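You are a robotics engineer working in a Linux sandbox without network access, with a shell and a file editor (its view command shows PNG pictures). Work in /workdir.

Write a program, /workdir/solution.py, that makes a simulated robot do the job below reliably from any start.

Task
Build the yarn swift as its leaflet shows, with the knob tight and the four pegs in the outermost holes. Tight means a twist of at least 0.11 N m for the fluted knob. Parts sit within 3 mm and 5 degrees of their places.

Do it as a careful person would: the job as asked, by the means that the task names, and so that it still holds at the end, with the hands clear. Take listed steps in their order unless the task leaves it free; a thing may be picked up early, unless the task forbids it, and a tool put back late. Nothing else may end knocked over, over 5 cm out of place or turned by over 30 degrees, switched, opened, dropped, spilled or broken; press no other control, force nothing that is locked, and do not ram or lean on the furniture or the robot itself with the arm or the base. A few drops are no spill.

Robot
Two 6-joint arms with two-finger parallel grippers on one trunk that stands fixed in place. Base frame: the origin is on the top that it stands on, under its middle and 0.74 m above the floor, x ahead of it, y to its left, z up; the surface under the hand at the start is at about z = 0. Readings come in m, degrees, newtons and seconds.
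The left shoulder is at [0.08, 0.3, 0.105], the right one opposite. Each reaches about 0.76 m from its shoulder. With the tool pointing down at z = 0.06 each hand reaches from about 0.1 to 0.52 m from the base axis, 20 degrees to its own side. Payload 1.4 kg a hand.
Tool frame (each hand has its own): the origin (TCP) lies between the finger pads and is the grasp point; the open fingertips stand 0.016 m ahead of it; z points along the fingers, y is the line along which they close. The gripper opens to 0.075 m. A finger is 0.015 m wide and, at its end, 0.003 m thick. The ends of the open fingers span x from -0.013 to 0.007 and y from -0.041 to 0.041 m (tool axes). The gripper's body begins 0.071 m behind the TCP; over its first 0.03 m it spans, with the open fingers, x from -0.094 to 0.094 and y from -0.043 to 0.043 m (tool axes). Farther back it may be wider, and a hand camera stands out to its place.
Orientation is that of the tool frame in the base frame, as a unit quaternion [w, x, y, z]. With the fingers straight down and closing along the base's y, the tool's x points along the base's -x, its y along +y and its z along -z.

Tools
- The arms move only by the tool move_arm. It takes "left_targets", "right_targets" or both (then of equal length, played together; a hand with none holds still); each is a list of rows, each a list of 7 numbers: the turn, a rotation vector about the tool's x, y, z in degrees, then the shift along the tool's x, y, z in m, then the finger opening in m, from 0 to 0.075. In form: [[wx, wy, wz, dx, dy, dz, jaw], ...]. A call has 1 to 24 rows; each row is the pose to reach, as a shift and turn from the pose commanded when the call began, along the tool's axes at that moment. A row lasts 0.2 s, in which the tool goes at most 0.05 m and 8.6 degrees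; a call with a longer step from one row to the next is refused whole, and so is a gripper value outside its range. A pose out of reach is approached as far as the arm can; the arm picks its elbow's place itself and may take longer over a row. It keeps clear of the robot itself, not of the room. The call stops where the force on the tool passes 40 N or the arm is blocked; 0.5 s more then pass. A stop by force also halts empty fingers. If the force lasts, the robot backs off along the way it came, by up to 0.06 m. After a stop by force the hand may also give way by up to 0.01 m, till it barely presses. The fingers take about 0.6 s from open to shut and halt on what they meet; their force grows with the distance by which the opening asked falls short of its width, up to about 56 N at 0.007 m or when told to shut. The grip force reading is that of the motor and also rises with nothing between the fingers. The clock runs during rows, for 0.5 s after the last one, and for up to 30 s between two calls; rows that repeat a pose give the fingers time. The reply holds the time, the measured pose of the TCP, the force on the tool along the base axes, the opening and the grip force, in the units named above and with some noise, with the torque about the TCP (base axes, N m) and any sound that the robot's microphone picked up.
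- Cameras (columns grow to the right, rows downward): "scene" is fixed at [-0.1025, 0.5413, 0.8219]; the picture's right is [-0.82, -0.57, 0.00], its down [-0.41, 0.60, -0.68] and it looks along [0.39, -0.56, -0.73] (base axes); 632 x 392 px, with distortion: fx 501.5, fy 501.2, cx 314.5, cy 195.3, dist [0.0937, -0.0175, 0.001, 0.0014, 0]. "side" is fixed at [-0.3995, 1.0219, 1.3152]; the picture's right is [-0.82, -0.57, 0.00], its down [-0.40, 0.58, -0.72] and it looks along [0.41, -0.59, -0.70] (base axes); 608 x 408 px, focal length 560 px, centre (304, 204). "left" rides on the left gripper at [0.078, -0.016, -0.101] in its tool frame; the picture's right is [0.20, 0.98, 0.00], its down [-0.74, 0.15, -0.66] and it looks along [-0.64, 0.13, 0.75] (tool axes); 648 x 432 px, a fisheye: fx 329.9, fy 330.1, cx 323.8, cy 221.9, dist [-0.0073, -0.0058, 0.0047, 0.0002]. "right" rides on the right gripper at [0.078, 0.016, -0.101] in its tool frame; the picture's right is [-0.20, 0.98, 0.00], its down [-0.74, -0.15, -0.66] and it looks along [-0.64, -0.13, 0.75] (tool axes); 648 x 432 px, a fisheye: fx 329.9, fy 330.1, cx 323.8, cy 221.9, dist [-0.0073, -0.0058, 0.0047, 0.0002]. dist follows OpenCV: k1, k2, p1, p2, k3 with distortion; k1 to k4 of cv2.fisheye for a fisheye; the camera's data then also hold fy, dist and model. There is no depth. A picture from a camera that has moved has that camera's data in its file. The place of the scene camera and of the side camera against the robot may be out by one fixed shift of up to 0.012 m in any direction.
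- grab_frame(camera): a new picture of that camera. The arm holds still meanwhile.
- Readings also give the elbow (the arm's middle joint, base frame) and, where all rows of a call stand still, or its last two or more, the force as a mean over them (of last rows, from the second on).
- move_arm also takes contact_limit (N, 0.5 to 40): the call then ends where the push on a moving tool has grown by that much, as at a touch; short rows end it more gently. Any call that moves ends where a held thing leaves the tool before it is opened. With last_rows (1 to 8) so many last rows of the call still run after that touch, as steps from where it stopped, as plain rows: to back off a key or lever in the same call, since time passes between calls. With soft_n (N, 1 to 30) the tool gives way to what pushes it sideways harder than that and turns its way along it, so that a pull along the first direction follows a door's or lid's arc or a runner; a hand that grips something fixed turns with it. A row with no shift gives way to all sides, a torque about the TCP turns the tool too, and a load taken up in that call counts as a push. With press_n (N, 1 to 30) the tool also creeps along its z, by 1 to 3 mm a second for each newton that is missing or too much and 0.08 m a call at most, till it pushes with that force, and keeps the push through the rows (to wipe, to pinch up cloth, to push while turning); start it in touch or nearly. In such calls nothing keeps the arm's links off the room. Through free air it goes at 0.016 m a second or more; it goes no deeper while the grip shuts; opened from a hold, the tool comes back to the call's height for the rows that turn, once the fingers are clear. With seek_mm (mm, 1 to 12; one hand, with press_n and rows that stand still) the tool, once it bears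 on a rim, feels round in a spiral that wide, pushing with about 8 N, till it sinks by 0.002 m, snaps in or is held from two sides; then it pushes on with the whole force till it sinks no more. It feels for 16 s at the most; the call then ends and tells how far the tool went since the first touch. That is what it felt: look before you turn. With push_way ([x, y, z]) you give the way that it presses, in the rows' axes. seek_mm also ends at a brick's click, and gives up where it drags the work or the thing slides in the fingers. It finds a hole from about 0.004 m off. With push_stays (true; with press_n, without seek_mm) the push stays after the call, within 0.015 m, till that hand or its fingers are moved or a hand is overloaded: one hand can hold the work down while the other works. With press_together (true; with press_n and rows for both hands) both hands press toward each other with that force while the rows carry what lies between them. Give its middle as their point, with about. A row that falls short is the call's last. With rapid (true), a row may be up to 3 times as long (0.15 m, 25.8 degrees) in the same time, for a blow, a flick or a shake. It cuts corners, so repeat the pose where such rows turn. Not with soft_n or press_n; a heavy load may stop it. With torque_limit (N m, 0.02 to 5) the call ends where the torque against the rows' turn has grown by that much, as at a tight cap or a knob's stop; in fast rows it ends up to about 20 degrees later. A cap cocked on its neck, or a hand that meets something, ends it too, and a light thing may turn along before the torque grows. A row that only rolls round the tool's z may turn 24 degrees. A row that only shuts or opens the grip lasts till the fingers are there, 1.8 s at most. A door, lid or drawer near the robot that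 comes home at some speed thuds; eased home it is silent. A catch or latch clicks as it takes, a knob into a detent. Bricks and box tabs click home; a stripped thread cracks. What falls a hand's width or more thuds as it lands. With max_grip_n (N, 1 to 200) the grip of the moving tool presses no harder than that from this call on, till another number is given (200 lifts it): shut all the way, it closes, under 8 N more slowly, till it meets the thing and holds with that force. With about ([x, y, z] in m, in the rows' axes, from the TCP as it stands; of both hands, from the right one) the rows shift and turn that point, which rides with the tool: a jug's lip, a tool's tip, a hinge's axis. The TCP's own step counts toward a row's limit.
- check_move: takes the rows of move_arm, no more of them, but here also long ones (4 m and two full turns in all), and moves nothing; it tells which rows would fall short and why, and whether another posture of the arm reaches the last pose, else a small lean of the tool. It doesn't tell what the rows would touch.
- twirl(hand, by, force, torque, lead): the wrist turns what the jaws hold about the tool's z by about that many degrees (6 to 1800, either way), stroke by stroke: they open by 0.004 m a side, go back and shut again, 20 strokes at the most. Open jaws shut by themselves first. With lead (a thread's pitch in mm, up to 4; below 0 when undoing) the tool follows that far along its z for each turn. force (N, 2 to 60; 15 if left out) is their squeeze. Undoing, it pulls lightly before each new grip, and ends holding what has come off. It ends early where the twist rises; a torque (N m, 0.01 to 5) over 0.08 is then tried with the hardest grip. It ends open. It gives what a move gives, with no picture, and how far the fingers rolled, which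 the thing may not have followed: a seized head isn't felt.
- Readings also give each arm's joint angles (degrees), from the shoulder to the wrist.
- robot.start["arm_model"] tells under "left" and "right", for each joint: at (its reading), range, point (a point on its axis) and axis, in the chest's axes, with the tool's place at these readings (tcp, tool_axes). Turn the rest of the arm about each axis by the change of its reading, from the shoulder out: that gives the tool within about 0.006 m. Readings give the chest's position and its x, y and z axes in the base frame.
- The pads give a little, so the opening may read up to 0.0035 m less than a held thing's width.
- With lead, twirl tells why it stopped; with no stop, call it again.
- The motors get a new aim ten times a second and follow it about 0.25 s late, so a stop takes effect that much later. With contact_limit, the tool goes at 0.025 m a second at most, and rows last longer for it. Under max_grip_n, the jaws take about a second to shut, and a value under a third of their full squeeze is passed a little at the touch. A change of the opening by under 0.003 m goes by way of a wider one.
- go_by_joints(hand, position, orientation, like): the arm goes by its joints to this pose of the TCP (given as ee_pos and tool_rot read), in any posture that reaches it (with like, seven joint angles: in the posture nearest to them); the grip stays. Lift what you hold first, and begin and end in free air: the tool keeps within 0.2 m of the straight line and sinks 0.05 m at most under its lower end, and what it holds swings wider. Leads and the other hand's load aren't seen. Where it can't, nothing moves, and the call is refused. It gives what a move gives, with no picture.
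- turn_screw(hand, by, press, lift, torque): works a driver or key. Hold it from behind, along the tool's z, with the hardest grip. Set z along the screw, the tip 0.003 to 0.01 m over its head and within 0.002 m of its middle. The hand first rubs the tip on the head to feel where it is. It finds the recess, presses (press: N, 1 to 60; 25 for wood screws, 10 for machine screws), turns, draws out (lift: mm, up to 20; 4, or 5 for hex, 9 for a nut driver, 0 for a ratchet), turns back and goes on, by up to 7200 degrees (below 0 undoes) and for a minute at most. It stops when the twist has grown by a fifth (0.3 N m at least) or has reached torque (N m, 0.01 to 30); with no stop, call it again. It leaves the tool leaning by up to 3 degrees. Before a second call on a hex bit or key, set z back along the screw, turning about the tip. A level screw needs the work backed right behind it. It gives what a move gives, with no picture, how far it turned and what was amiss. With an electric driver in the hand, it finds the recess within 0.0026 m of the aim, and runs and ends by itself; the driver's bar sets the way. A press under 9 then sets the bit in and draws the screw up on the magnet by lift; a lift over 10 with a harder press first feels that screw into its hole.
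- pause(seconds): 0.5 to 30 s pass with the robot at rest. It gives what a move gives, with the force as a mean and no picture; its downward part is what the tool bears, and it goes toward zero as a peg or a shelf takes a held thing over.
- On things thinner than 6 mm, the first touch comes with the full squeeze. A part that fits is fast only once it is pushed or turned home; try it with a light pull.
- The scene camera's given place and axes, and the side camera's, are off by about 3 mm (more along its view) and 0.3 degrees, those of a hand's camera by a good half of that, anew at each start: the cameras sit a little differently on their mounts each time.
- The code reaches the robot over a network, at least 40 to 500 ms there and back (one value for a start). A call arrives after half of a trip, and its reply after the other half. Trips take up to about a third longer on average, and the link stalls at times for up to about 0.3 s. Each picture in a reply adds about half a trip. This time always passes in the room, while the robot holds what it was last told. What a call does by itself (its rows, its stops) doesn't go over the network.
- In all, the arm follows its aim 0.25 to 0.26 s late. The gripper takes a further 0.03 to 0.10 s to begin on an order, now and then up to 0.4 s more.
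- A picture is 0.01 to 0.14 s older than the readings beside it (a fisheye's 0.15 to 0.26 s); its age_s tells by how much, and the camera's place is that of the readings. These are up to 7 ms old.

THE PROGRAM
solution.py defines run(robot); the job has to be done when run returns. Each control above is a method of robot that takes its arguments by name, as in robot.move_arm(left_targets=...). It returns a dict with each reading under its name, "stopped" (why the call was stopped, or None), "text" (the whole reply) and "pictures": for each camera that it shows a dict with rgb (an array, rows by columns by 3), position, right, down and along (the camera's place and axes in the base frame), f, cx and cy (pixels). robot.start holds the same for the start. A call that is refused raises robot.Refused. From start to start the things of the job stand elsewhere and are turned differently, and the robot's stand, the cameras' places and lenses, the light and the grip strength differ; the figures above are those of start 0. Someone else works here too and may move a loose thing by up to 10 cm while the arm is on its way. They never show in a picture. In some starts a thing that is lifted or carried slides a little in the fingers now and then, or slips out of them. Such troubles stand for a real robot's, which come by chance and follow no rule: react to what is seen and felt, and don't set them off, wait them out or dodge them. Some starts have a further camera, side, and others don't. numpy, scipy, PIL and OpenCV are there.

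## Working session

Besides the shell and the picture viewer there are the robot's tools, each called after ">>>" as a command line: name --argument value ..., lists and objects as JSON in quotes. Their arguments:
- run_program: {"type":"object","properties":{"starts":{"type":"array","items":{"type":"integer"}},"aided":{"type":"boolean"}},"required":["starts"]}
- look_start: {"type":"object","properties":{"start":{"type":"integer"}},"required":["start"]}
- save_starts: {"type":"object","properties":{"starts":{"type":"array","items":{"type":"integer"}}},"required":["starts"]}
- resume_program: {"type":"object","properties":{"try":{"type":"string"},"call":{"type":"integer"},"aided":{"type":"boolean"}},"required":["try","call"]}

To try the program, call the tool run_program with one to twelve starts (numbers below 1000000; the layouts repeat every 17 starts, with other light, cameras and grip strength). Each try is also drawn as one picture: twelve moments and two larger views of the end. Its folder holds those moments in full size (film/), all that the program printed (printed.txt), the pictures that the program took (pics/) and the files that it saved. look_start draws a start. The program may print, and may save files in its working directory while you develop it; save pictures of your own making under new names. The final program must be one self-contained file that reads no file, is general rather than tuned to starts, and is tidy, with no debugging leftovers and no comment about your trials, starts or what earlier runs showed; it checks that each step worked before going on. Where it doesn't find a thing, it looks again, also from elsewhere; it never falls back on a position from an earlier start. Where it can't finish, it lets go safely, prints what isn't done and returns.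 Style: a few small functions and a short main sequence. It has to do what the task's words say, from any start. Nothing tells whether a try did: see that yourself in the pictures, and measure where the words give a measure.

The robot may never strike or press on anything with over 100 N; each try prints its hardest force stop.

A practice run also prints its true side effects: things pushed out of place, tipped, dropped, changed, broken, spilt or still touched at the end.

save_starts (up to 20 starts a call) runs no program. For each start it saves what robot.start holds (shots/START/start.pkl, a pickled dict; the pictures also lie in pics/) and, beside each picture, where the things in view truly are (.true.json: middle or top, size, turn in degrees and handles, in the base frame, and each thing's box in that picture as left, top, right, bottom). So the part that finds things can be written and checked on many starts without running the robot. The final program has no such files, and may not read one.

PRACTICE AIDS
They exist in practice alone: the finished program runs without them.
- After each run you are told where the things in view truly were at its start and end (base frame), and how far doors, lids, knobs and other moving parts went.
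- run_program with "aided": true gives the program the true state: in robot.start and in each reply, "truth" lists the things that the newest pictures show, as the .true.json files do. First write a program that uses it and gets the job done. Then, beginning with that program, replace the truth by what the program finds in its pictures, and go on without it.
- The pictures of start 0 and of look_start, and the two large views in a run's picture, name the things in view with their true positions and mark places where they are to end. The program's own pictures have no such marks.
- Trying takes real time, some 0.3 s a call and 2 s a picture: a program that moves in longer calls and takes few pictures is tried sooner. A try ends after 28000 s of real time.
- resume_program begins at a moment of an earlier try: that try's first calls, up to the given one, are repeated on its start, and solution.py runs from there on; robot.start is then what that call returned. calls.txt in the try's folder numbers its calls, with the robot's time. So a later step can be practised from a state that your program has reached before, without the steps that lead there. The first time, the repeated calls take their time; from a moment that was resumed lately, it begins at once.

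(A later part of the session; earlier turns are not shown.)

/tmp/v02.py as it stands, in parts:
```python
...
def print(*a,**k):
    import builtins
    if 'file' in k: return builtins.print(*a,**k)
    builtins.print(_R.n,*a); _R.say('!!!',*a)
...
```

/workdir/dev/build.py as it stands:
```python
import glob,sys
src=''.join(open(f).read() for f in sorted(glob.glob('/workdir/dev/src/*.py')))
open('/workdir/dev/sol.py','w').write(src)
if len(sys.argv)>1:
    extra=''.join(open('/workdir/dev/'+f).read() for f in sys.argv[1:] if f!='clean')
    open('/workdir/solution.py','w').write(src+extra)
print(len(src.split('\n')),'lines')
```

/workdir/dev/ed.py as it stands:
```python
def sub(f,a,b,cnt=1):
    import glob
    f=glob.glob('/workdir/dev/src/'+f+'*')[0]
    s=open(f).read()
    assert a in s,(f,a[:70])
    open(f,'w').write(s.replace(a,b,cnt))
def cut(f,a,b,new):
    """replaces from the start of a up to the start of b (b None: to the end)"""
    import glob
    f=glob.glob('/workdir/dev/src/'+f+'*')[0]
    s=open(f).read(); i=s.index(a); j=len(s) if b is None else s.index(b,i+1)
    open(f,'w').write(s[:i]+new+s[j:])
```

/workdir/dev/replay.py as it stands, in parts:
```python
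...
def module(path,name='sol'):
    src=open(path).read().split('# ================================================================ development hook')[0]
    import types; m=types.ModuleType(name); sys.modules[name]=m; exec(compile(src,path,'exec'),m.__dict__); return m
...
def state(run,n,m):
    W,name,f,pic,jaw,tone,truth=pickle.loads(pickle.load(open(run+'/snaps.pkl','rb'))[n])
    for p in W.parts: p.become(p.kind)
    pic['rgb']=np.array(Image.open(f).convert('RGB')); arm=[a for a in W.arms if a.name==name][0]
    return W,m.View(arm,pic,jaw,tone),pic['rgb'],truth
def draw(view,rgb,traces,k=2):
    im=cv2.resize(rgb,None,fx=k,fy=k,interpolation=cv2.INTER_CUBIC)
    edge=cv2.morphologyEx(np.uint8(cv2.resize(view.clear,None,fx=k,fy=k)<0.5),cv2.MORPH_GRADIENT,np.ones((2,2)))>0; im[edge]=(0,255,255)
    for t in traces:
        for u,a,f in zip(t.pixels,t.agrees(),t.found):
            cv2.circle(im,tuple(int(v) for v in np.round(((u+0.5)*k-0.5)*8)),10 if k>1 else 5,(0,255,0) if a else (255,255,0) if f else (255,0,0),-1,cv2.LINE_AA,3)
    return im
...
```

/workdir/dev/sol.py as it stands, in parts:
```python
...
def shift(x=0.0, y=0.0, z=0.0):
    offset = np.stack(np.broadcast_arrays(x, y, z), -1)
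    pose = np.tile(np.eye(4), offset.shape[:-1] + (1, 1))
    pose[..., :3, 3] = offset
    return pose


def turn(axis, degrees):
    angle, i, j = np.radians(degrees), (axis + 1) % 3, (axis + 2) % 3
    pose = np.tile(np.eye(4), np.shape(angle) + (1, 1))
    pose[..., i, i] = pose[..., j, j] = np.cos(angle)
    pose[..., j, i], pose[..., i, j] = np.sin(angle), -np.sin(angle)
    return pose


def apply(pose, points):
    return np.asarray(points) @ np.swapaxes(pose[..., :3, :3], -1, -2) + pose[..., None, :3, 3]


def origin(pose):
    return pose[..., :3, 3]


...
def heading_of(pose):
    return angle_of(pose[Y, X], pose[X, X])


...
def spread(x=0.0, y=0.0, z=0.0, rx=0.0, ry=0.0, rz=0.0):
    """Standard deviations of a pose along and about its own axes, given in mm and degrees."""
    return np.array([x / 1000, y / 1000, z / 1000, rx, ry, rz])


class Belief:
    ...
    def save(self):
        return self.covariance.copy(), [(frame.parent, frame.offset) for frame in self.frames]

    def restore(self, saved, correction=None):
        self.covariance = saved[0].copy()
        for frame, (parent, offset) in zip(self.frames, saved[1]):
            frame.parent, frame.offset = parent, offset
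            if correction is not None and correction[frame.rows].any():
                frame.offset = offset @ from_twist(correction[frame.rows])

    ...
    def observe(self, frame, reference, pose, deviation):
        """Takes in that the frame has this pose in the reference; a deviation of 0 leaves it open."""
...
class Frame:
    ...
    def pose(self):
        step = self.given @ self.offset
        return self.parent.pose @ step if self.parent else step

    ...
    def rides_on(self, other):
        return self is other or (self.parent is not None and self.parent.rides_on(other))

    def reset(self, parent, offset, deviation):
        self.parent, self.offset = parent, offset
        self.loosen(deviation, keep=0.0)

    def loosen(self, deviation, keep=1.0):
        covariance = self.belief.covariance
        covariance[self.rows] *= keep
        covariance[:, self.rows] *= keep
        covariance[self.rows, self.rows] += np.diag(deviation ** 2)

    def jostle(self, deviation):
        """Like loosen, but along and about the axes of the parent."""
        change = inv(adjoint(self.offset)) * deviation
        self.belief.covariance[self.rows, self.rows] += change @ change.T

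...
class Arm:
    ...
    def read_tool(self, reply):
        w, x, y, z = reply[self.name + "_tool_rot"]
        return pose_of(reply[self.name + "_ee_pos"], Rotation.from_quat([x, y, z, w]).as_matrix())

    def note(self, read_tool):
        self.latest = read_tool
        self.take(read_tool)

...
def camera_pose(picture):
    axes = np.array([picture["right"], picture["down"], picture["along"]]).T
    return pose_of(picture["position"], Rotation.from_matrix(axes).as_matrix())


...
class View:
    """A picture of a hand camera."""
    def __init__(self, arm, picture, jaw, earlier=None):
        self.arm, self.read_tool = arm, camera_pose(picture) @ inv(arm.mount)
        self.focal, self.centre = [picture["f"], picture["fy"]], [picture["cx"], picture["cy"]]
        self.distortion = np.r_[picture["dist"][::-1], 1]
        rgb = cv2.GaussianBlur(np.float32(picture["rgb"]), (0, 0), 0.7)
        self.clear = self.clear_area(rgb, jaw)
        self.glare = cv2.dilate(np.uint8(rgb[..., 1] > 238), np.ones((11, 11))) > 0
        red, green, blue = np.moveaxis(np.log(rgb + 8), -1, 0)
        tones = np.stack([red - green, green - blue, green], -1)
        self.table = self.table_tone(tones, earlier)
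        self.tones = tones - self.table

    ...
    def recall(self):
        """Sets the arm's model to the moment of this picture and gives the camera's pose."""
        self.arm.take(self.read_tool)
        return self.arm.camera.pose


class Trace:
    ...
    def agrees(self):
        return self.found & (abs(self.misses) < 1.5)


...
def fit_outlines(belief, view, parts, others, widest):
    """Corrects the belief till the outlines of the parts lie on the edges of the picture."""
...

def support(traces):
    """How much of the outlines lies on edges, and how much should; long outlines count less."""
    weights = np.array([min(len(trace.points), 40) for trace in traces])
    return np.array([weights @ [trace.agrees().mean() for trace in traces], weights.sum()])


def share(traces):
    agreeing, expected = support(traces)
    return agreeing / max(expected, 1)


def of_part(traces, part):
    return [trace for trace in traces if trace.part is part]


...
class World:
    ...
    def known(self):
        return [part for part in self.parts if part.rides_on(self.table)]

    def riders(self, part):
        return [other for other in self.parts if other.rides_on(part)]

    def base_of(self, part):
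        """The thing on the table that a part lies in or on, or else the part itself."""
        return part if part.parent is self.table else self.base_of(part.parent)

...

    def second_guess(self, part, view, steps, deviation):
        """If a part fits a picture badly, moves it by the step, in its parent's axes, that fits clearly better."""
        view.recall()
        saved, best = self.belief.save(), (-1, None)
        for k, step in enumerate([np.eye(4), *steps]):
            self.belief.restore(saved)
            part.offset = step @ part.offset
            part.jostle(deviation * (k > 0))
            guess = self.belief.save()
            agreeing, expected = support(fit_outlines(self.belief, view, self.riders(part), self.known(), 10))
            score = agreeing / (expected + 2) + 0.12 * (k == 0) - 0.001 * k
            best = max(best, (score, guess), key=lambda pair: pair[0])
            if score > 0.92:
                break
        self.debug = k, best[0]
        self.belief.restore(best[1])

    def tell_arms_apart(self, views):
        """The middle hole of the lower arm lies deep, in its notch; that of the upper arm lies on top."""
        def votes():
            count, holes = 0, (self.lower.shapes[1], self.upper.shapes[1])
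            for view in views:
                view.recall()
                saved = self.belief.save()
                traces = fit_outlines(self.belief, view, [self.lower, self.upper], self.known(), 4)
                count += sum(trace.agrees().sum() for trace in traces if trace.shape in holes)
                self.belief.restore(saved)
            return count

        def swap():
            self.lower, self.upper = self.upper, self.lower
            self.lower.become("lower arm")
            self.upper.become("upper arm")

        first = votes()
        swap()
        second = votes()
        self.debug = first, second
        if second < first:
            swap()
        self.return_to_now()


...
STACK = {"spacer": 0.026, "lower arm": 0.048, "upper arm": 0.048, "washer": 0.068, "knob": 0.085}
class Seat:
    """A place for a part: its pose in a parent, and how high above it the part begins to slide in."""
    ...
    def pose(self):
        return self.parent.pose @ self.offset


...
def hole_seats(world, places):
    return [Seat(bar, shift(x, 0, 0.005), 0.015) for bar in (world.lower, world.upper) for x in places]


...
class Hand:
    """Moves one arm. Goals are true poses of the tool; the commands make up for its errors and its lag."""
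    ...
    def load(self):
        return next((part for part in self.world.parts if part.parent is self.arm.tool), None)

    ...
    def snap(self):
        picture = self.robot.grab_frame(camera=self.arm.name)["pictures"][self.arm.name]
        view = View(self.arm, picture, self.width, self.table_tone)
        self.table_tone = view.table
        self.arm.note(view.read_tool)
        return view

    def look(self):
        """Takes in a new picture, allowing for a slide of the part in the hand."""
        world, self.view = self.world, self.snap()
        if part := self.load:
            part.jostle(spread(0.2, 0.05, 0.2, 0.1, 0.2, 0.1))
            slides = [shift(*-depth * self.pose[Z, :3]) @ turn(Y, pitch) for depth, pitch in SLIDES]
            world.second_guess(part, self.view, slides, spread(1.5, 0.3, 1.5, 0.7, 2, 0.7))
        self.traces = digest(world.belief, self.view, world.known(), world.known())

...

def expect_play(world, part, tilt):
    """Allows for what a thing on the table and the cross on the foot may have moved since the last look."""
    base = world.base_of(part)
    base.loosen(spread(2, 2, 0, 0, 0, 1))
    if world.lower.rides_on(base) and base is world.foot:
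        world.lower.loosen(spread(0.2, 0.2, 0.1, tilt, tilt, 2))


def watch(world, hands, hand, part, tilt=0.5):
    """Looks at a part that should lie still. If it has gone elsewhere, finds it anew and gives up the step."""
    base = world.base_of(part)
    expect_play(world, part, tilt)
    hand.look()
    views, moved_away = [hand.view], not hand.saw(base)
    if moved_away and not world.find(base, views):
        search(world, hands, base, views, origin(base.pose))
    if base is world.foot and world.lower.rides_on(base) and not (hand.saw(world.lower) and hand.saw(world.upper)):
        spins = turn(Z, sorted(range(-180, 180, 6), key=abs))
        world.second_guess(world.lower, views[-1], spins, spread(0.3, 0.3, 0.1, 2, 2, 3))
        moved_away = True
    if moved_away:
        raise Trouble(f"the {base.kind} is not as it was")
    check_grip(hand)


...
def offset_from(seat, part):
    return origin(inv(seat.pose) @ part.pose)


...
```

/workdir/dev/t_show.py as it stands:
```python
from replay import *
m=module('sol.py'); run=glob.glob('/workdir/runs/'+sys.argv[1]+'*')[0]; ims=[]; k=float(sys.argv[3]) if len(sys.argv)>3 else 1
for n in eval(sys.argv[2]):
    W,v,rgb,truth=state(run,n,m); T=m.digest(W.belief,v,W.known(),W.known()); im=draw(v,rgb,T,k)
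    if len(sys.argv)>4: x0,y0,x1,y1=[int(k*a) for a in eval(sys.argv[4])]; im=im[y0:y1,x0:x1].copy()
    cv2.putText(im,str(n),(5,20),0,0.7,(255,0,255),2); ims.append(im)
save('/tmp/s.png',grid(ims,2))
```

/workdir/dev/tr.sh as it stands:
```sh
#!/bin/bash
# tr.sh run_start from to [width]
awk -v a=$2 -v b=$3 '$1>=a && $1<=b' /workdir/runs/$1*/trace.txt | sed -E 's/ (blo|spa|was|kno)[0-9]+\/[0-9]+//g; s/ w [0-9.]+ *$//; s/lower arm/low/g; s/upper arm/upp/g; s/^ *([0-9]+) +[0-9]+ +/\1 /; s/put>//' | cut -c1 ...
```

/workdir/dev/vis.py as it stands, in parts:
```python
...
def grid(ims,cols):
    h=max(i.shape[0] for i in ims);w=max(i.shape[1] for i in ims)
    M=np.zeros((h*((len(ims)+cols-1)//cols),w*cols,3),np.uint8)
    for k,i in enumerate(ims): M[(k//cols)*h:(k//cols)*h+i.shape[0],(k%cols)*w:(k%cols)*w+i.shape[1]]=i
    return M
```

```bash
cd /workdir/dev; export OMP_NUM_THREADS=1 OPENBLAS_NUM_THREADS=1; (python replay.py ../runs/020_start49 versions/v02.py > /tmp/r49.txt 2>&1 &) ; python - <<'E'
from ed import *
# pictures use the pose of the last reply
sub('30','self.arm, self.read_tool = arm, camera_pose(picture) @ inv(arm.mount)','self.arm, self.read_tool = arm, arm.latest')
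sub('60','''        self.arm.note(view.read_tool)
''','')
sub('30','''def support(traces):
    """How much of the outlines lies on edges, and how much should; long outlines count less."""
    weights = np.array([min(len(trace.points), 40) for trace in traces])
''','''def support(traces, longest=40):
    """How much of the outlines lies on edges, and how much should; long outlines count less."""
    weights = np.array([min(len(trace.points), longest) for trace in traces])
''')
cut('40','    def second_guess(','    def tell_arms_apart','''    def second_guess(self, part, view, steps, deviation):
        """If a part fits a picture badly, moves it by the step, in its parent's axes, that fits clearly better.
        Tells whether it did."""
        view.recall()
        saved, best, in_view = self.belief.save(), (-1,), 0
        for k, step in enumerate([np.eye(4), *steps]):
            self.belief.restore(saved)
            part.offset = step @ part.offset
            part.jostle(deviation * (k > 0))
            guess = self.belief.save()
            agreeing, expected = support(fit_outlines(self.belief, view, self.riders(part), self.known(), 10), 15)
            in_view = in_view or expected
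            score = agreeing / max(expected, 0.8 * in_view, 1) + 0.15 * (k == 0) - 0.001 * k
            best = max(best, (score, k, guess), key=lambda trial: trial[0])
            if score > 0.92 or not in_view:
                break
        self.debug = best[1], best[0]
        self.belief.restore(best[2])
        return best[1] > 0

''')
sub('60','part.jostle(spread(0.2, 0.05, 0.2, 0.1, 0.2, 0.1))','part.jostle(spread(0.05, 0.03, 0.05, 0.05, 0.15, 0.05))')
cut('70','def expect_play(','def watch(','''def expect_play(world, part, tilt=0.1):
    """Allows for what a thing on the table may have moved since the last look. The arms on the bolt may
    have spun, and lie level unless they are pressed."""
    base = world.base_of(part)
    base.loosen(spread(2, 2, 0, 0, 0, 1))
    for bar, height, spin in ((world.lower, STACK["lower arm"], 2), (world.upper, 0, 1)):
        if base is world.foot and bar.rides_on(base):
            level = shift(z=height) @ turn(Z, heading_of(bar.offset))
            bar.reset(bar.parent, level, spread(0.2, 0.2, 0.1, tilt, tilt, spin))


''')
E
python build.py; cat > t_seq.py <<'E'
"""re-estimates logged peg attempts with the current code"""
from replay import *
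import re
m=module('sol.py'); run=glob.glob('/workdir/runs/'+sys.argv[1]+'*')[0]
S=pickle.load(open(run+'/snaps.pkl','rb')); st,log=pickle.load(open(run+'/log.pkl','rb'))
L=[l for l in open(run+'/trace.txt')]
looks=[(int(l.split()[0]),l.split()[3],l) for l in L if ' LOOK ' in l and 'peg*' in l]
W=None
for n,where,line in looks:
    if n not in S: break
    W0,v0,rgb,truth=state(run,n,m); pic=pickle.loads(S[n]); name=pic[1]
    if where=='pick':
        W=W0; W.room=None; print('--- pick',n)
        for p in (W.lower,W.upper): p.offset=m.shift(z=0.048*(p is W.lower))@m.turn(2,m.heading_of(p.offset))
        m.expect_play(W,W.lower)
    arm=[a for a in W.arms if a.name==name][0]; arm.note(arm.read_tool([r for k,kw,r in log[:n] if k=='move_arm'][-1]))
    p=dict(pic[3]); p['rgb']=rgb; H=m.Hand(None,W,arm); H.width=pic[4]; H.snap=lambda:m.View(arm,p,pic[4],pic[5]); peg=H.load
    seats=m.hole_seats(W,m.BAR_HOLES)+[m.Seat(W.block,m.shift(x,0,0.009),0.015) for x in m.BLOCK_HOLES]
    seat=min(seats,key=lambda s:np.linalg.norm(m.offset_from(s,peg)[:2]))
    def off():
        d=m.origin(peg.pose)-m.origin(seat.pose); f=m.origin(arm.camera.pose)-m.origin(peg.pose); f=f[:2]/np.linalg.norm(f[:2])
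        return '[toward cam %4.1f side %4.1f z %4.1f]'%(1000*d[:2]@f,1000*(d[0]*f[1]-d[1]*f[0]),1000*m.offset_from(seat,peg)[2])
    if where!='pick': m.expect_play(W,seat.parent,2 if 'lower' in where else 0.1)
    before=off(); H.look(); after=off(); ex=''
    if 'lower' in where:
        sv=W.belief.save()
        if m.offset_from(seat,peg)[2]>0.011:
            W.belief.observe(peg,seat.parent,seat.offset@m.shift(z=0.015),m.spread(z=0.1)); ex='MISS contact '+off()
        W.belief.restore(sv)
    T=[t for t in truth if 'peg' in t['name'] and 'block' not in t['name']]; c=m.apply(peg.pose,[[0,0,0.0627]])[0]
    t=min(T,key=lambda t:np.linalg.norm(c-t['centre'])) if T else {}
    if where!='pick' or 1: print(n,where[-5:],'g%d %.2f'%W.debug,'len %.1f'%(1000*np.linalg.norm(m.origin(peg.offset))),before if 'lower' in where else '',after if where!='pick' else '',ex,'tilt %.1f/%s'%(np.degrees(np.arccos(min(1,peg.pose[2,2]))),t.get('tilt')),'sh',' '.join('%d'%(100*m.share(m.of_part(H.traces,q))) for q in (peg,seat.parent)))
E
python t_seq.py 020_start38 | cut -c1-200
```

```text
1698 lines
--- pick 398
398 pick g0 1.15 len 115.7    tilt 0.7/1 sh 100 100
400 align g0 1.15 len 115.7  [toward cam  1.5 side  0.8 z 33.4]  tilt 1.2/1 sh 100 97
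407 align g0 1.09 len 115.8  [toward cam  0.0 side -1.6 z 18.7]  tilt 1.1/1 sh 95 96
409 align g0 1.09 len 115.8  [toward cam  0.3 side  0.2 z 18.0]  tilt 0.9/0 sh 95 93
411 lower g0 1.12 len 115.8 [toward cam  0.3 side -0.6 z  2.4] [toward cam  0.6 side -0.2 z  2.9]  tilt 1.0/0 sh 95 96
--- pick 427
427 pick g0 1.15 len 115.5    tilt 0.9/0 sh 100 85
429 align g0 0.97 len 115.6  [toward cam -2.3 side  2.4 z 25.9]  tilt 1.1/1 sh 89 98
436 align g3 0.82 len 119.3  [toward cam -3.2 side -1.0 z 15.1]  tilt 1.8/0 sh 88 97
439 align g0 0.94 len 119.4  [toward cam -3.3 side -0.9 z 13.4]  tilt 1.8/0 sh 88 97
441 lower g0 1.01 len 119.4 [toward cam -2.7 side  1.0 z  0.1] [toward cam -2.4 side  0.2 z  2.0]  tilt 1.5/0 sh 88 98
--- pick 455
455 pick g0 1.12 len 116.0    tilt 0.4/0 sh 93 100
458 align g0 1.09 len 116.0  [toward cam -8.5 side  2.2 z 33.5]  tilt 7.8/7 sh 96 100
465 align g0 1.12 len 116.1  [toward cam  1.7 side -1.6 z 19.3]  tilt 1.8/1 sh 100 100
472 align g0 1.09 len 116.1  [toward cam  2.4 side -1.0 z 19.4]  tilt 2.0/1 sh 96 100
477 align g0 1.15 len 116.2  [toward cam  2.6 side -0.6 z 20.2]  tilt 2.3/2 sh 100 100
482 align g0 1.15 len 116.2  [toward cam  1.9 side -0.8 z 21.2]  tilt 2.8/2 sh 100 100
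484 lower g0 1.15 len 116.2 [toward cam  2.0 side -1.0 z  7.3] [toward cam  3.5 side -1.3 z 17.2] MISS contact [toward cam  2.2 side -0.9 z 15.1] tilt 2.8/2 sh 100 99
487 align g0 1.06 len 116.3  [toward cam  1.2 side -1.4 z 24.9]  tilt 4.0/4 sh 94 100
494 align g0 1.15 len 116.3  [toward cam  1.7 side -1.7 z 21.7]  tilt 3.4/3 sh 100 100
498 align g0 1.15 len 116.4  [toward cam  2.4 side -0.5 z 20.8]  tilt 3.4/3 sh 100 99
500 lower g0 1.15 len 116.4 [toward cam  2.7 side -1.7 z  7.9] [toward cam  3.2 side -1.3 z 17.3] MISS contact [toward cam  1.8 side -0.8 z 15.1] tilt 3.2/3 sh 100 98
503 align g0 1.03 len 116.4  [toward cam -0.3 side -1.0 z 26.1]  tilt 4.7/4 sh 93 96
506 align g0 1.15 len 116.4  [toward cam  2.0 side -0.7 z 20.7]  tilt 3.4/3 sh 100 95
508 lower g0 1.14 len 116.5 [toward cam  2.1 side -0.9 z  8.1] [toward cam  3.7 side -1.1 z 17.4] MISS contact [toward cam  2.1 side -0.7 z 15.1] tilt 3.4/3 sh 99 97
511 align g0 1.09 len 116.5  [toward cam  2.6 side -0.5 z 25.8]  tilt 4.0/4 sh 96 100
516 align g0 1.15 len 116.5  [toward cam  2.0 side -1.0 z 21.1]  tilt 3.8/3 sh 100 100
522 align g0 1.14 len 116.6  [toward cam  2.2 side -1.2 z 21.2]  tilt 3.8/3 sh 100 100
524 align g0 1.15 len 116.6  [toward cam  2.5 side -1.2 z 21.4]  tilt 3.8/3 sh 100 100
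529 align g0 1.15 len 116.6  [toward cam  1.8 side -0.2 z 21.2]  tilt 3.9/3 sh 100 100
531 lower g0 1.14 len 116.6 [toward cam  2.3 side -1.5 z  9.3] [toward cam  2.7 side -1.8 z 16.8] MISS contact [toward cam  1.7 side -1.4 z 15.0] tilt 3.7/4 sh 98 100
534 align g0 1.09 len 116.6  [toward cam -0.1 side -1.1 z 29.8]  tilt 4.8/4 sh 96 99
537 align g0 1.11 len 116.6  [toward cam  2.1 side -0.7 z 20.4]  tilt 3.7/3 sh 96 99
540 align g0 1.11 len 116.7  [toward cam  2.2 side -0.2 z 20.8]  tilt 3.7/3 sh 96 99
542 lower g0 1.13 len 116.7 [toward cam  1.3 side -1.4 z 10.3] [toward cam  2.9 side -0.7 z 16.5] MISS contact [toward cam  1.9 side -1.0 z 15.1] tilt 3.9/4 sh 92 99
545 align g0 1.15 len 116.7  [toward cam  1.8 side -0.7 z 28.1]  tilt 4.8/5 sh 100 99
552 align g0 1.08 len 116.7  [toward cam  2.9 side -1.0 z 21.9]  tilt 3.5/3 sh 94 99
559 align g0 1.09 len 116.7  [toward cam  2.3 side  0.0 z 21.5]  tilt 3.5/3 sh 95 99
561 lower g0 1.12 len 116.7 [toward cam  4.5 side -1.4 z  9.9] [toward cam  4.2 side -0.7 z 16.5] MISS contact [toward cam  3.3 side -0.9 z 15.1] tilt 3.3/3 sh 86 99
564 align g0 1.03 len 116.8  [toward cam  2.4 side -3.8 z 31.0]  tilt 3.2/3 sh 92 100
571 align g0 0.94 len 116.8  [toward cam  8.3 side -2.8 z 20.2]  tilt 0.7/1 sh 88 100
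575 align g0 0.94 len 116.8  [toward cam 20.8 side -5.3 z 44.3]  tilt 9.9/10 sh 88 69
579 align g0 1.09 len 116.9  [toward cam  5.5 side -1.4 z 28.6]  tilt 0.9/1 sh 96 72
584 align g0 1.06 len 116.9  [toward cam -1.1 side  0.4 z 19.6]  tilt 2.7/3 sh 94 76
587 align g0 0.99 len 116.9  [toward cam  0.5 side  0.8 z 19.7]  tilt 2.5/2 sh 91 80
589 lower g0 1.01 len 116.9 [toward cam -1.0 side  0.1 z  8.1] [toward cam -1.2 side  0.2 z  8.0]  tilt 2.5/2 sh 88 88
--- pick 603
603 pick g0 1.12 len 115.3    tilt 0.8/0 sh 98 100
606 align g0 1.15 len 115.6  [toward cam -7.6 side  0.8 z 31.9]  tilt 7.5/7 sh 100 100
613 align g0 1.12 len 115.7  [toward cam  0.8 side -1.3 z 19.3]  tilt 2.3/2 sh 98 100
620 align g0 1.15 len 115.7  [toward cam  1.7 side -0.3 z 19.3]  tilt 2.6/2 sh 100 100
622 lower g0 1.14 len 115.8 [toward cam  1.6 side -1.8 z  7.1] [toward cam  1.4 side -1.3 z 15.0] MISS contact [toward cam  1.4 side -1.3 z 15.0] tilt 2.7/2 sh 96 100
625 align g0 1.09 len 115.9  [toward cam -2.2 side -2.5 z 25.9]  tilt 4.4/4 sh 98 96
629 align g0 1.15 len 115.9  [toward cam  1.7 side -0.9 z 19.2]  tilt 3.1/3 sh 100 99
634 align g0 1.15 len 115.9  [toward cam  1.3 side  0.1 z 20.3]  tilt 3.2/3 sh 100 96
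636 lower g0 1.13 len 116.0 [toward cam  3.0 side -1.4 z  7.5] [toward cam  3.5 side -1.3 z 16.6] MISS contact [toward cam  2.5 side -1.1 z 15.1] tilt 3.1/3 sh 98 99
639 align g0 1.01 len 116.0  [toward cam  2.4 side -0.7 z 25.6]  tilt 3.8/4 sh 91 100
646 align g0 1.01 len 116.0  [toward cam  0.2 side -0.6 z 20.7]  tilt 3.9/4 sh 88 99
653 align g0 1.10 len 116.0  [toward cam  2.4 side -0.6 z 20.7]  tilt 3.6/3 sh 94 99
660 align g0 1.10 len 116.0  [toward cam  1.5 side -0.8 z 20.3]  tilt 3.6/3 sh 94 99
662 lower g0 1.10 len 116.0 [toward cam  1.7 side -1.5 z  8.5] [toward cam  2.4 side -1.2 z 16.5] MISS contact [toward cam  1.7 side -0.9 z 15.0] tilt 3.6/3 sh 93 99
665 align g0 1.06 len 116.0  [toward cam  1.1 side -1.8 z 26.9]  tilt 4.5/4 sh 94 97
669 align g0 1.15 len 116.0  [toward cam  1.5 side -0.6 z 20.5]  tilt 3.8/4 sh 100 99
671 lower g0 1.15 len 116.1 [toward cam  2.4 side -0.7 z  8.0] [toward cam  3.4 side -0.7 z 16.8] MISS contact [toward cam  2.2 side -0.4 z 15.0] tilt 3.7/4 sh 100 99
674 align g0 1.15 len 116.0  [toward cam  1.7 side  0.1 z 39.0]  tilt 4.6/4 sh 100 99
677 align g0 1.09 len 116.0  [toward cam  1.7 side  0.2 z 19.5]  tilt 3.8/3 sh 98 99
679 lower g0 1.15 len 116.0 [toward cam  1.7 side  1.1 z  3.6] [toward cam -0.1 side -0.2 z  3.7]  tilt 3.7/3 sh 100 99
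--- pick 693
693 pick g0 1.15 len 115.1    tilt 0.7/1 sh 100 100
695 align g0 1.06 len 115.0  [toward cam  3.1 side -0.4 z 31.3]  tilt 2.3/3 sh 94 100
702 align g0 1.05 len 115.0  [toward cam -0.7 side -1.3 z 18.8]  tilt 2.4/3 sh 93 100
709 align g0 1.02 len 115.0  [toward cam  0.3 side -0.5 z 19.3]  tilt 2.5/3 sh 93 100
711 lower g0 1.09 len 115.0 [toward cam  1.5 side -0.9 z  6.1] [toward cam  0.6 side -0.5 z  7.1]  tilt 2.1/2 sh 92 100
--- pick 726
726 pick g0 1.12 len 115.8    tilt 0.5/0 sh 98 76
728 align g0 1.15 len 115.7  [toward cam -0.9 side  2.5 z 30.6]  tilt 1.8/2 sh 100 100
733 align g0 1.00 len 115.7  [toward cam -0.3 side -1.1 z 18.1]  tilt 2.1/2 sh 91 100
735 align g0 0.98 len 115.6  [toward cam -0.8 side  0.1 z 18.3]  tilt 1.9/2 sh 88 97
737 lower g0 1.10 len 115.5 [toward cam -1.0 side -0.6 z  3.5] [toward cam -0.4 side  0.0 z  3.5]  tilt 1.7/1 sh 94 100
```

```bash
cd /workdir/dev; export OMP_NUM_THREADS=1 OPENBLAS_NUM_THREADS=1; cat >> t_seq.py <<'E'
    if len(sys.argv)>2 and n in eval(sys.argv[2]):
        im=draw(H.view,rgb,H.traces,2)[:660,320:960].copy(); cv2.putText(im,str(n),(5,20),0,0.7,(255,0,255),2); globals().setdefault('ims',[]).append(im)
        print('   ',[(len(t.points),int(t.agrees().sum())) for t in m.of_part(H.traces,peg)])
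        if n==eval(sys.argv[2])[-1]: save('/tmp/s.png',grid(ims,2)); break
E
python t_seq.py 020_start38 "[429,436]" | tail -5| cut -c1-200;  python t_seq.py 020_start40 | grep -E "lower|pick|g[1-9]"| cut -c1-200; python t_seq.py 020_start37 | grep -E "lower|pick|g[1-9]"| cut -c1-200
```

```text
427 pick g0 1.15 len 115.5    tilt 0.9/0 sh 100 85
429 align g0 0.97 len 115.6  [toward cam -2.3 side  2.4 z 25.9]  tilt 1.1/1 sh 89 98
    [(50, 50), (11, 11), (8, 2)]
436 align g3 0.82 len 119.3  [toward cam -3.2 side -1.0 z 15.1]  tilt 1.8/0 sh 88 97
    [(50, 50), (10, 6), (9, 6)]
--- pick 404
404 pick g0 1.15 len 115.7    tilt 0.2/1 sh 99 100
422 align g5 0.91 len 115.6  [toward cam  4.5 side  0.2 z 20.6]  tilt 1.5/4 sh 89 98
427 lower g0 1.02 len 115.8 [toward cam  5.7 side  0.5 z  7.9] [toward cam  6.3 side  0.1 z  8.9]  tilt 1.5/3 sh 82 98
--- pick 442
442 pick g0 1.15 len 116.2    tilt 0.7/0 sh 100 100
453 lower g0 1.15 len 116.4 [toward cam -1.6 side -1.1 z  3.9] [toward cam  0.1 side -1.6 z 15.9] MISS contact [toward cam -0.5 side -1.4 z 15.1] tilt 1.4/1 sh 93 99
466 lower g0 1.15 len 116.4 [toward cam -5.6 side -0.3 z  6.4] [toward cam -4.6 side  1.6 z 15.5] MISS contact [toward cam -4.9 side  1.7 z 15.1] tilt 3.7/4 sh 91 96
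483 lower g0 1.15 len 116.5 [toward cam -0.9 side  0.3 z  9.6] [toward cam  0.3 side  0.3 z 14.3] MISS contact [toward cam  0.7 side  0.3 z 14.9] tilt 3.4/3 sh 96 100
510 lower g0 1.11 len 116.6 [toward cam  2.1 side -0.3 z  6.1] [toward cam  1.2 side  0.3 z  7.4]  tilt 3.6/4 sh 94 99
--- pick 524
524 pick g0 1.06 len 116.0    tilt 0.3/0 sh 93 100
542 lower g0 1.12 len 116.1 [toward cam  0.3 side  0.1 z  3.9] [toward cam  0.9 side  0.8 z  4.7]  tilt 1.5/1 sh 95 98
--- pick 558
558 pick g0 1.13 len 116.5    tilt 0.4/0 sh 98 100
576 lower g6 0.83 len 116.8 [toward cam  0.3 side  1.0 z  4.9] [toward cam -6.5 side  0.5 z  5.2]  tilt 4.6/2 sh 83 87
--- pick 593
593 pick g0 1.01 len 116.1    tilt 1.2/1 sh 88 81
604 lower g0 1.11 len 115.9 [toward cam -0.9 side -0.3 z  3.9] [toward cam -0.2 side -0.2 z  5.3]  tilt 1.9/3 sh 95 96
--- pick 348
348 pick g0 1.15 len 116.2    tilt 0.5/0 sh 100 100
356 lower g0 1.02 len 116.5 [toward cam  0.2 side  0.4 z  4.3] [toward cam  0.1 side  0.4 z  5.9]  tilt 1.9/2 sh 82 97
--- pick 371
371 pick g0 1.06 len 115.9    tilt 0.5/0 sh 94 100
401 align g9 0.90 len 112.3  [toward cam  6.8 side  0.0 z 22.4]  tilt 2.4/2 sh 77 100
415 align g7 0.84 len 119.0  [toward cam  6.3 side -1.1 z 13.5]  tilt 1.9/5 sh 80 100
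423 align g3 0.99 len 119.8  [toward cam -11.7 side -1.8 z 29.6]  tilt 8.6/6 sh 91 100
430 align g5 0.95 len 115.8  [toward cam -7.5 side -0.3 z 21.4]  tilt 7.3/6 sh 95 94
453 lower g0 1.11 len 115.8 [toward cam -10.3 side  0.4 z 10.6] [toward cam -7.5 side  0.3 z 17.9] MISS contact [toward cam -8.8 side  0.3 z 16.2] tilt 8.4/8 sh 93 91
483 lower g0 1.11 len 115.9 [toward cam -6.5 side  1.5 z  8.6] [toward cam -5.3 side  1.7 z 16.7] MISS contact [toward cam -6.2 side  1.5 z 15.6] tilt 6.6/6 sh 91 97
510 align g7 0.91 len 119.8  [toward cam -15.8 side  1.2 z 20.7]  tilt 9.0/7 sh 95 100
518 lower g0 0.95 len 119.9 [toward cam -20.7 side -0.3 z  9.1] [toward cam -21.4 side -0.2 z 12.1] MISS contact [toward cam -16.0 side -0.2 z 18.4] tilt 12.0/10 sh 88 100
```

View /tmp/s.png

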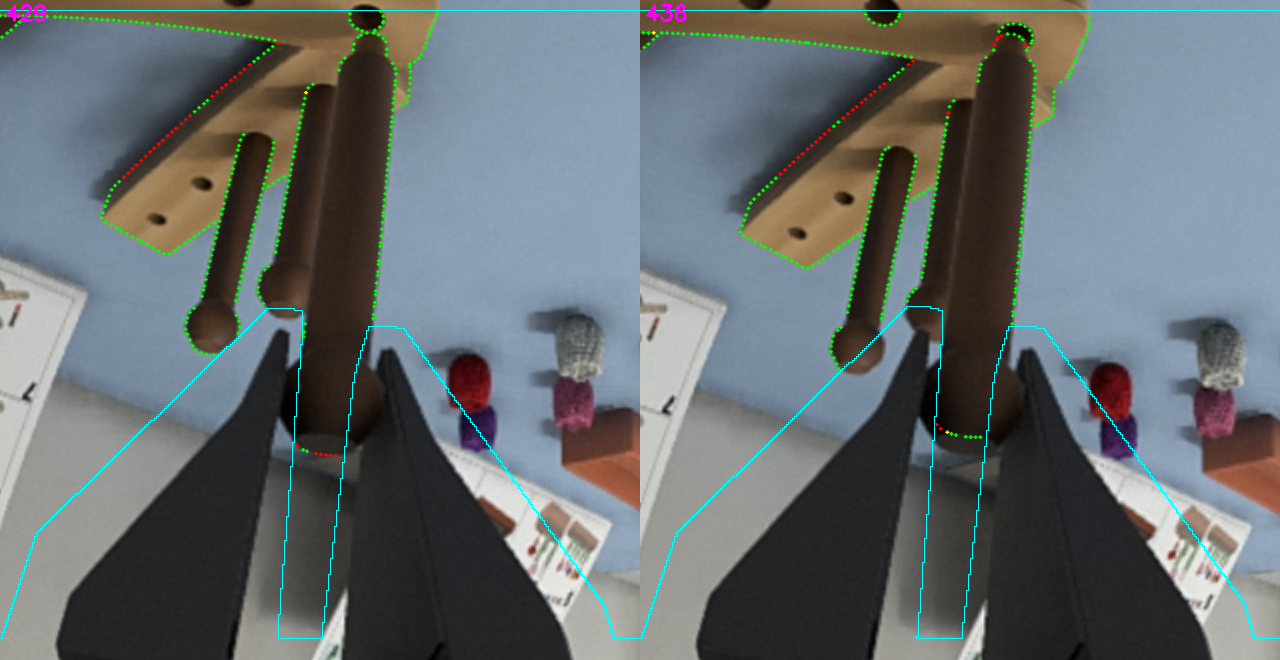

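```bash
cd /workdir/dev; export OMP_NUM_THREADS=1 OPENBLAS_NUM_THREADS=1; grep -h "LOOK" ../runs/020_start38/trace.txt | grep -E "knob err" | sed -E 's/ (foo|low|upp|peg|blo|spa|was)[0-9]+\/[0-9]+//g' | cut -c1-170 | head -14; python - <<'E'
import re
s=open('replay.py').read()
s=s.replace("    return W,m.View(arm,pic,jaw,tone),pic['rgb'],truth","    log=pickle.load(open(run+'/log.pkl','rb'))[1]; arm.latest=arm.read_tool([r for k,kw,r in log[:n] if k=='move_arm'][-1])\n    return W,m.View(arm,pic,jaw,tone),pic['rgb'],truth")
open('replay.py','w').write(s)
E
N=$(grep -h "LOOK" ../runs/020_start38/trace.txt | grep -E "knob err" | awk '{print $1}' | sed -n '2p;3p;7p;12p' | paste -sd,); python t_show.py 020_start38 "[$N]" 3 "(215,100,425,280)"
```

```text
238   431   LOOK pick kno96/40 knob err [3.5 -0.3 -0.2] tilt 0.0/0
240   433   LOOK pick kno94/40 knob err [4.7 0.2 -0.2] tilt 0.0/0
250   446   LOOK pick kno*93/40 guess 0 1.01 inhand [4.7 -0.1 20.9] knob err [3.8 -1.0 1.2] tilt 1.6/1
252   450   LOOK put kno*93/40 guess 0 1.03 inhand [5.1 -0.1 20.5] off [0.2 -0.1 33.0] knob err [3.4 -0.1 -2.0] tilt 0.6/1
258   458   LOOK put>check_seat kno79/40 knob err [1.0 -0.7 -0.0] tilt 0.0/0
262   470   LOOK pick kno97/40 knob err [2.9 -0.5 -0.0] tilt 0.0/0
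265   473   LOOK pick kno95/47 knob err [4.3 -1.0 -0.1] tilt 0.0/0
270   480   LOOK pick kno*54/50 guess 45 0.64 inhand [10.2 0.4 16.3] knob err [3.2 0.1 1.0] tilt 1.0/0
272   489   LOOK put>align kno*73/49 guess 45 0.83 inhand [10.0 0.5 16.7] off [1.6 0.1 28.2] knob err [3.1 -0.5 -1.2] tilt 0.2/1 foot err [2.6 1.2 0.6] tilt 0.2/0
276   498   LOOK put>align kno*62/48 guess 45 0.72 inhand [9.9 0.5 16.8] off [-0.7 0.5 7.9] knob err [3.9 -0.0 -1.4] tilt 0.4/1 foot err [2.6 1.3 0.7] tilt 0.2/0
278   504   LOOK put>lower kno*64/48 guess 45 0.74 inhand [9.9 0.5 16.8] off [0.8 -0.7 0.6] knob err [3.9 -0.2 -1.8] tilt 0.6/1 foot err [2.3 1.3 0.7] tilt 0.2/0
282   515   LOOK put>check_seat kno94/46 knob err [2.8 1.1 -1.7] tilt 1.2/0 foot err [2.5 1.2 0.7] tilt 0.2/0
284   520   LOOK tighten_knob>turn_knob>turn_knob kno100/40 knob err [2.0 1.1 -0.8] tilt 0.5/0 foot err [2.2 1.0 0.6] tilt 0.2/0 lower arm err [1.8 0.5 -0.2] tilt 0.9/0 y
292   542   LOOK tighten_knob>turn_knob>turn_knob kno83/40 knob err [1.7 1.9 -1.2] tilt 0.6/0 foot err [1.9 1.7 0.7] tilt 0.2/0 lower arm err [1.3 0.8 -0.2] tilt 0.6/0 ya
```

View /tmp/s.png

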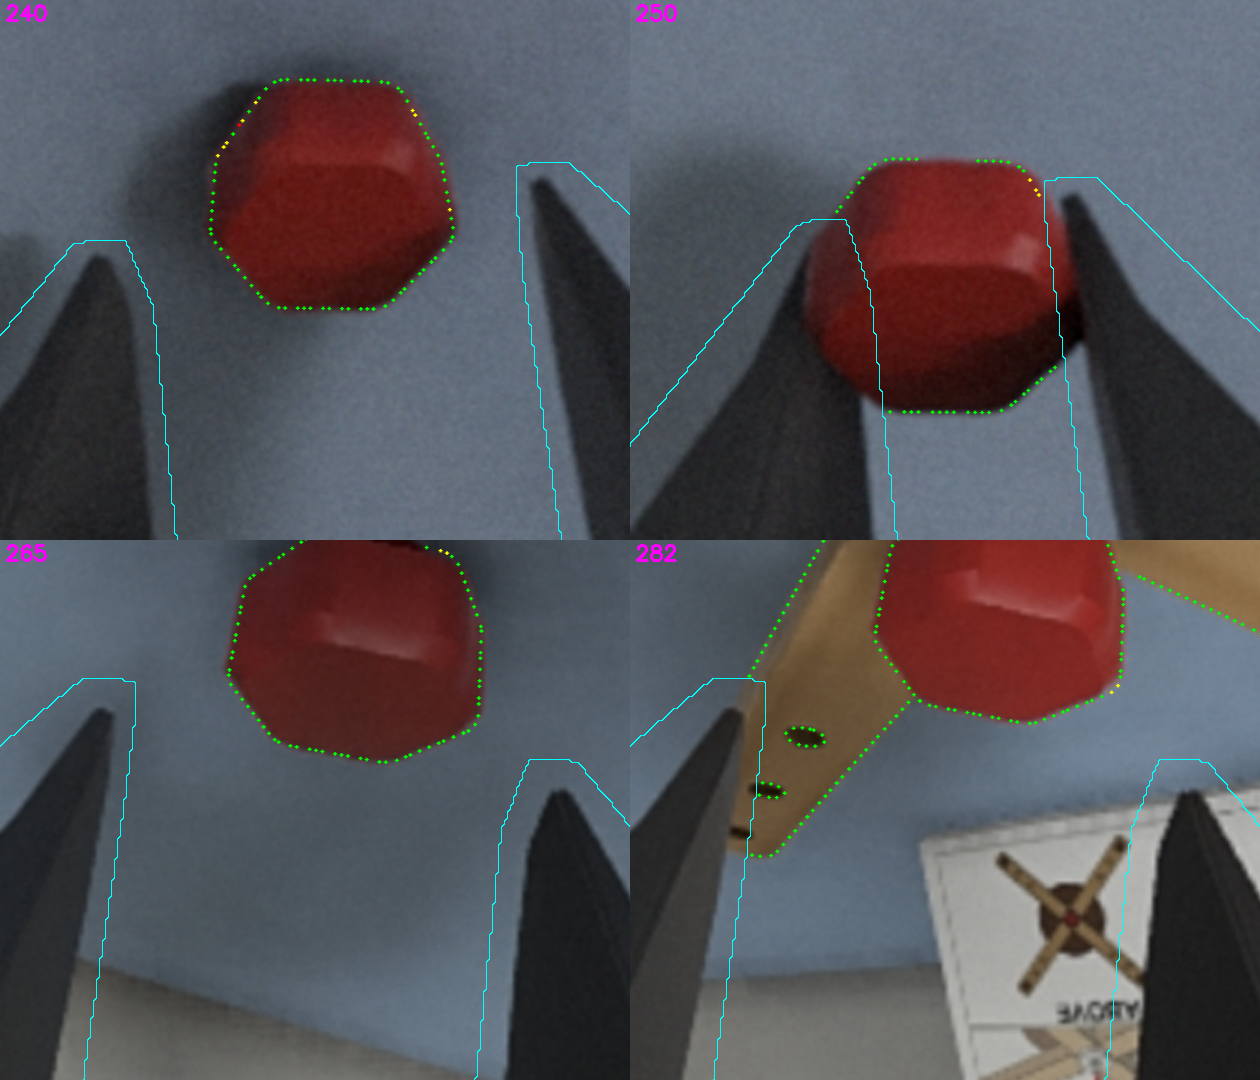

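```bash
cd /workdir/dev; cat exp_step.py | head -60; cat ../runs/022_start37/printed.txt | head -50; ./tr.sh 020_start36 60 82 200 | grep -v settle; ./tr.sh 020_start48 52 72 200 | grep -v "pick>settle 3"
```

```text
def run(robot):
    import pickle
    world = World(robot.start); hand = Hand(robot, world, world.arms[0]); arm = hand.arm; out = []
    hand.jaw = 0.0
    def note(tag):
        out.append((tag, hand.command.copy(), arm.joints.copy(), origin(link_poses(hand.command)[-1]), origin(link_poses(arm.joints)[-1])))
    for posture in ([-5, 0.45, 0.18, 9, 30, 0], [-20, 0.25, 0.18, 25, 20, 0]):
        goal = tool_at(arm, posture)
        for rows in (2, 12, 0):
            hand.pass_by([np.add(posture, [5, -0.03, 0.03, 0, 0, 0])]); hand.pass_by([posture]); note('arrive')
            for k in range(15):
                if rows: hand.send(np.tile(hand.command, (rows, 1)))
                else: hand.send(arm.readings_at(shift(z=np.array([0.003, 0.003, 0, 0])) @ goal))
                note('h')
    pickle.dump(out, open('steps.pkl', 'wb'))
    hand.jaw = 0.06; hand.pass_by([[-20, 0.25, 0.22, 0, 10, 0]])
    rng = np.random.default_rng(0); res = []
    while len(res) < 900:
        near_trunk = len(res) % 3 == 2
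        p = np.array([rng.uniform(-100, -60), rng.uniform(0.15, 0.34), 0, 0, 0, 0] if near_trunk else [rng.uniform(-80, 40), rng.uniform(0.08, 0.19), 0, 0, 0, 0])
        p[2:] = rng.uniform([0.018, -110, -20, -3], [0.22, 110, 32, 3])
        j = joints_for(inv(arm.stand) @ tool_at(arm, p))
        if np.isnan(j).any() or (j < JOINT_LOW).any() or (j > JOINT_HIGH).any(): continue
        m = Space(world, arm).margin(tool_at(arm, p)[None], 0.06)[0]
        if m < -0.012 or (m > 0.0249 and rng.random() < 0.8): continue
        mid = p.copy(); mid[1] = 0.25 if not near_trunk else p[1]; mid[0] = p[0] + 30 * near_trunk
        steps = inv(link_poses(hand.command)[-1]) @ inv(arm.stand) @ tool_at(arm, [mid, p])
        r = robot.check_move(left_targets=[[*np.roll(to_twist(s), 3).tolist(), 0.06] for s in steps])
        res.append((p, r['text']))
    pickle.dump((robot.start, res), open('probe.pkl', 'wb'))
62 r pick>set_jaw 3 tcp [406.2 -44.1 74.8] lag [0.1 -0.2 -0.1 0.0 0.1 0.2] miss [0.4 0.1 0.4]
69 LOOK pick foo*100/40 low79/51 peg94/63 peg89/63 peg86/40 peg100/6 guess 45 0.81 inhand [11.4 0.1 72.6] foot err [-1.7 1.0 1.4] tilt 0.8/0
69 === PUT foot right [316.2 -89.7 0.0] posture [39.36 0.33 0.07 0.65 9.41 -0.02]
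70 r travel 7 tcp [316.0 -93.6 109.0] lag [0.1 -3.2 -2.4 0.4 -0.0 0.2] miss [-0.6 -2.6 -1.9]
71 LOOK put foo*100/40 upp87/63 low74/52 peg92/40 peg94/58 peg73/59 peg87/40 guess 45 0.77 inhand [11.6 0.1 72.8] off [-1.8 4.0 34.7] foot err [-1.2 1.3 1.7] tilt 0.7/0
72 r lower 6 tcp [315.8 -93.0 87.9] lag [0.3 -2.6 -2.2 0.1 -0.1 0.3] miss [-0.1 -3.0 2.8]
73 r lower 5 tcp [314.9 -92.1 76.6] lag [-0.0 -2.2 -2.2 0.0 0.0 0.2] miss [-0.9 -2.0 4.7]
74 r put 3 tcp [314.8 -92.4 76.6] lag [0.0 -2.3 -2.5 0.3 0.0 0.2] miss [-1.0 -2.3 2.9]
75 r set_jaw 3 tcp [320.8 -87.1 92.5] lag [0.1 -1.0 -0.5 -0.1 -0.1 0.1] miss [5.0 2.7 19.0]
76 r rise 6 tcp [321.4 -87.4 127.7] lag [0.1 -0.0 -0.2 0.3 -0.0 -0.0] miss [0.5 -0.3 -1.1]
77 LOOK check_seat foo100/40 upp91/63 low73/52 peg88/27 peg94/58 peg89/59 peg92/49 foot err [-1.6 0.7 0.1] tilt 0.0/0
78 r park>travel 18 tcp [146.6 -448.9 200.4] lag [-0.3 -0.1 -0.0 0.5 0.1 0.0] miss [1.7 -1.7 0.6]
78 === PICK low left [400.7 293.3 0.1] posture [-1.26 0.37 0.02 -1.48 30.03 0.01]
79 l pick>travel 13 tcp [429.5 293.2 67.4] lag [-0.2 0.2 -0.2 -0.6 -0.0 -0.2] miss [-3.2 1.3 -0.6]
80 LOOK pick low57/95 low err [34.5 -2.2 0.1] tilt 0.0/0 yaw 0.2
82 LOOK pick low51/98 low err [34.9 -2.3 0.1] tilt 0.0/0 yaw 0.2
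52 r rise 8 tcp [326.1 -168.3 121.9] lag [0.0 -0.2 -0.3 0.2 -0.2 0.1] miss [-0.6 0.1 -2.1]
53 LOOK check_seat foo100/40 low100/60 upp92/47 spacer err [1.8 0.3 -1.4] tilt 0.4/0 foot err [1.0 0.6 0.3] tilt 0.1/0
53 === PICK low right [356.6 140.1 -0.1] posture [59.21 0.51 0.02 -60.03 30.00 -0.12]
54 r pick>travel 12 tcp [322.3 141.1 69.7] lag [-0.0 0.5 -0.6 0.5 -0.1 0.2] miss [-0.3 -0.1 1.7]
55 LOOK pick foo54/40 low89/80 upp52/48 low err [-0.0 -0.4 -0.1] tilt 0.1/0 yaw 0.1
56 r pick>settle 4 tcp [323.4 139.0 40.3] lag [0.1 -0.3 -0.0 -0.1 -0.1 0.2] miss [0.4 -1.4 -2.8]
57 LOOK pick foo58/40 low68/81 upp45/48 low err [-0.3 -0.5 -0.1] tilt 0.1/0 yaw 0.1
58 r pick>settle 4 tcp [323.2 139.6 17.7] lag [0.1 -0.1 0.1 -0.2 -0.2 0.3] miss [0.5 -0.7 -0.4]
59 r pick>set_jaw 3 tcp [324.1 139.6 17.7] lag [0.2 -0.1 0.1 0.0 -0.2 0.2] miss [1.4 -0.7 -0.4]
60 r pick>settle 6 tcp [321.2 138.0 62.7] lag [0.1 -0.6 0.1 -0.7 -0.4 -0.0] miss [-1.6 -2.4 -5.4]
61 !!! the right arm was stopped: stopped in row 1 (right hand): the held thing left the tool; the commanded pose is now the measured one; trying again
62 r recover>set_jaw 3 tcp [321.0 137.6 64.2] lag [-0.0 -0.2 0.9 -0.7 0.0 -0.2] miss [0.9 1.7 5.5]
63 r recover>rise 4 tcp [322.3 139.5 82.8] lag [0.0 0.3 -0.3 0.3 0.0 -0.2] miss [1.3 1.7 5.0]
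64 r recover>search>park>travel 13 tcp [413.5 -278.2 136.4] lag [-0.0 -0.2 -0.2 0.6 0.0 0.2] miss [1.9 0.3 -1.5]
65 r recover>search>park>travel 12 tcp [145.6 -446.8 197.5] lag [-0.3 0.4 -0.8 0.5 0.2 -0.3] miss [0.3 0.2 -2.7]
66 l recover>search>travel 16 tcp [265.4 185.9 170.3] lag [-0.5 0.4 -0.3 0.0 0.5 -0.1] miss [-0.8 0.9 0.4]
67 LOOK recover>search foo95/40 peg89/28 peg93/59 peg95/46
67 FIND low True 1 [0.57 0.64] [280.0 133.6 0.0]
68 l park>travel 16 tcp [145.9 446.0 201.5] lag [0.5 -0.5 0.5 -0.5 -0.3 0.1] miss [0.8 -0.6 0.6]
68 === PICK low right [280.0 133.6 0.0] posture [66.81 0.47 0.02 -67.77 19.99 0.00]
69 r pick>travel 13 tcp [396.0 -157.5 118.8] lag [0.1 0.3 -0.3 0.3 -0.0 0.2] miss [0.1 -0.5 0.8]
70 r pick>travel 12 tcp [245.2 134.5 69.8] lag [-0.1 0.5 -0.4 0.3 0.1 0.1] miss [-0.8 0.2 1.8]
71 LOOK pick foo57/40 low51/84 upp78/19 peg91/67 peg84/51 peg25/8 low err [-84.3 0.5 0.0] tilt 0.0/0 yaw 0.0
72 r pick>settle 5 tcp [235.2 134.3 40.5] lag [0.1 -0.6 0.4 -0.2 -0.2 0.5] miss [0.4 0.0 -2.6]
```

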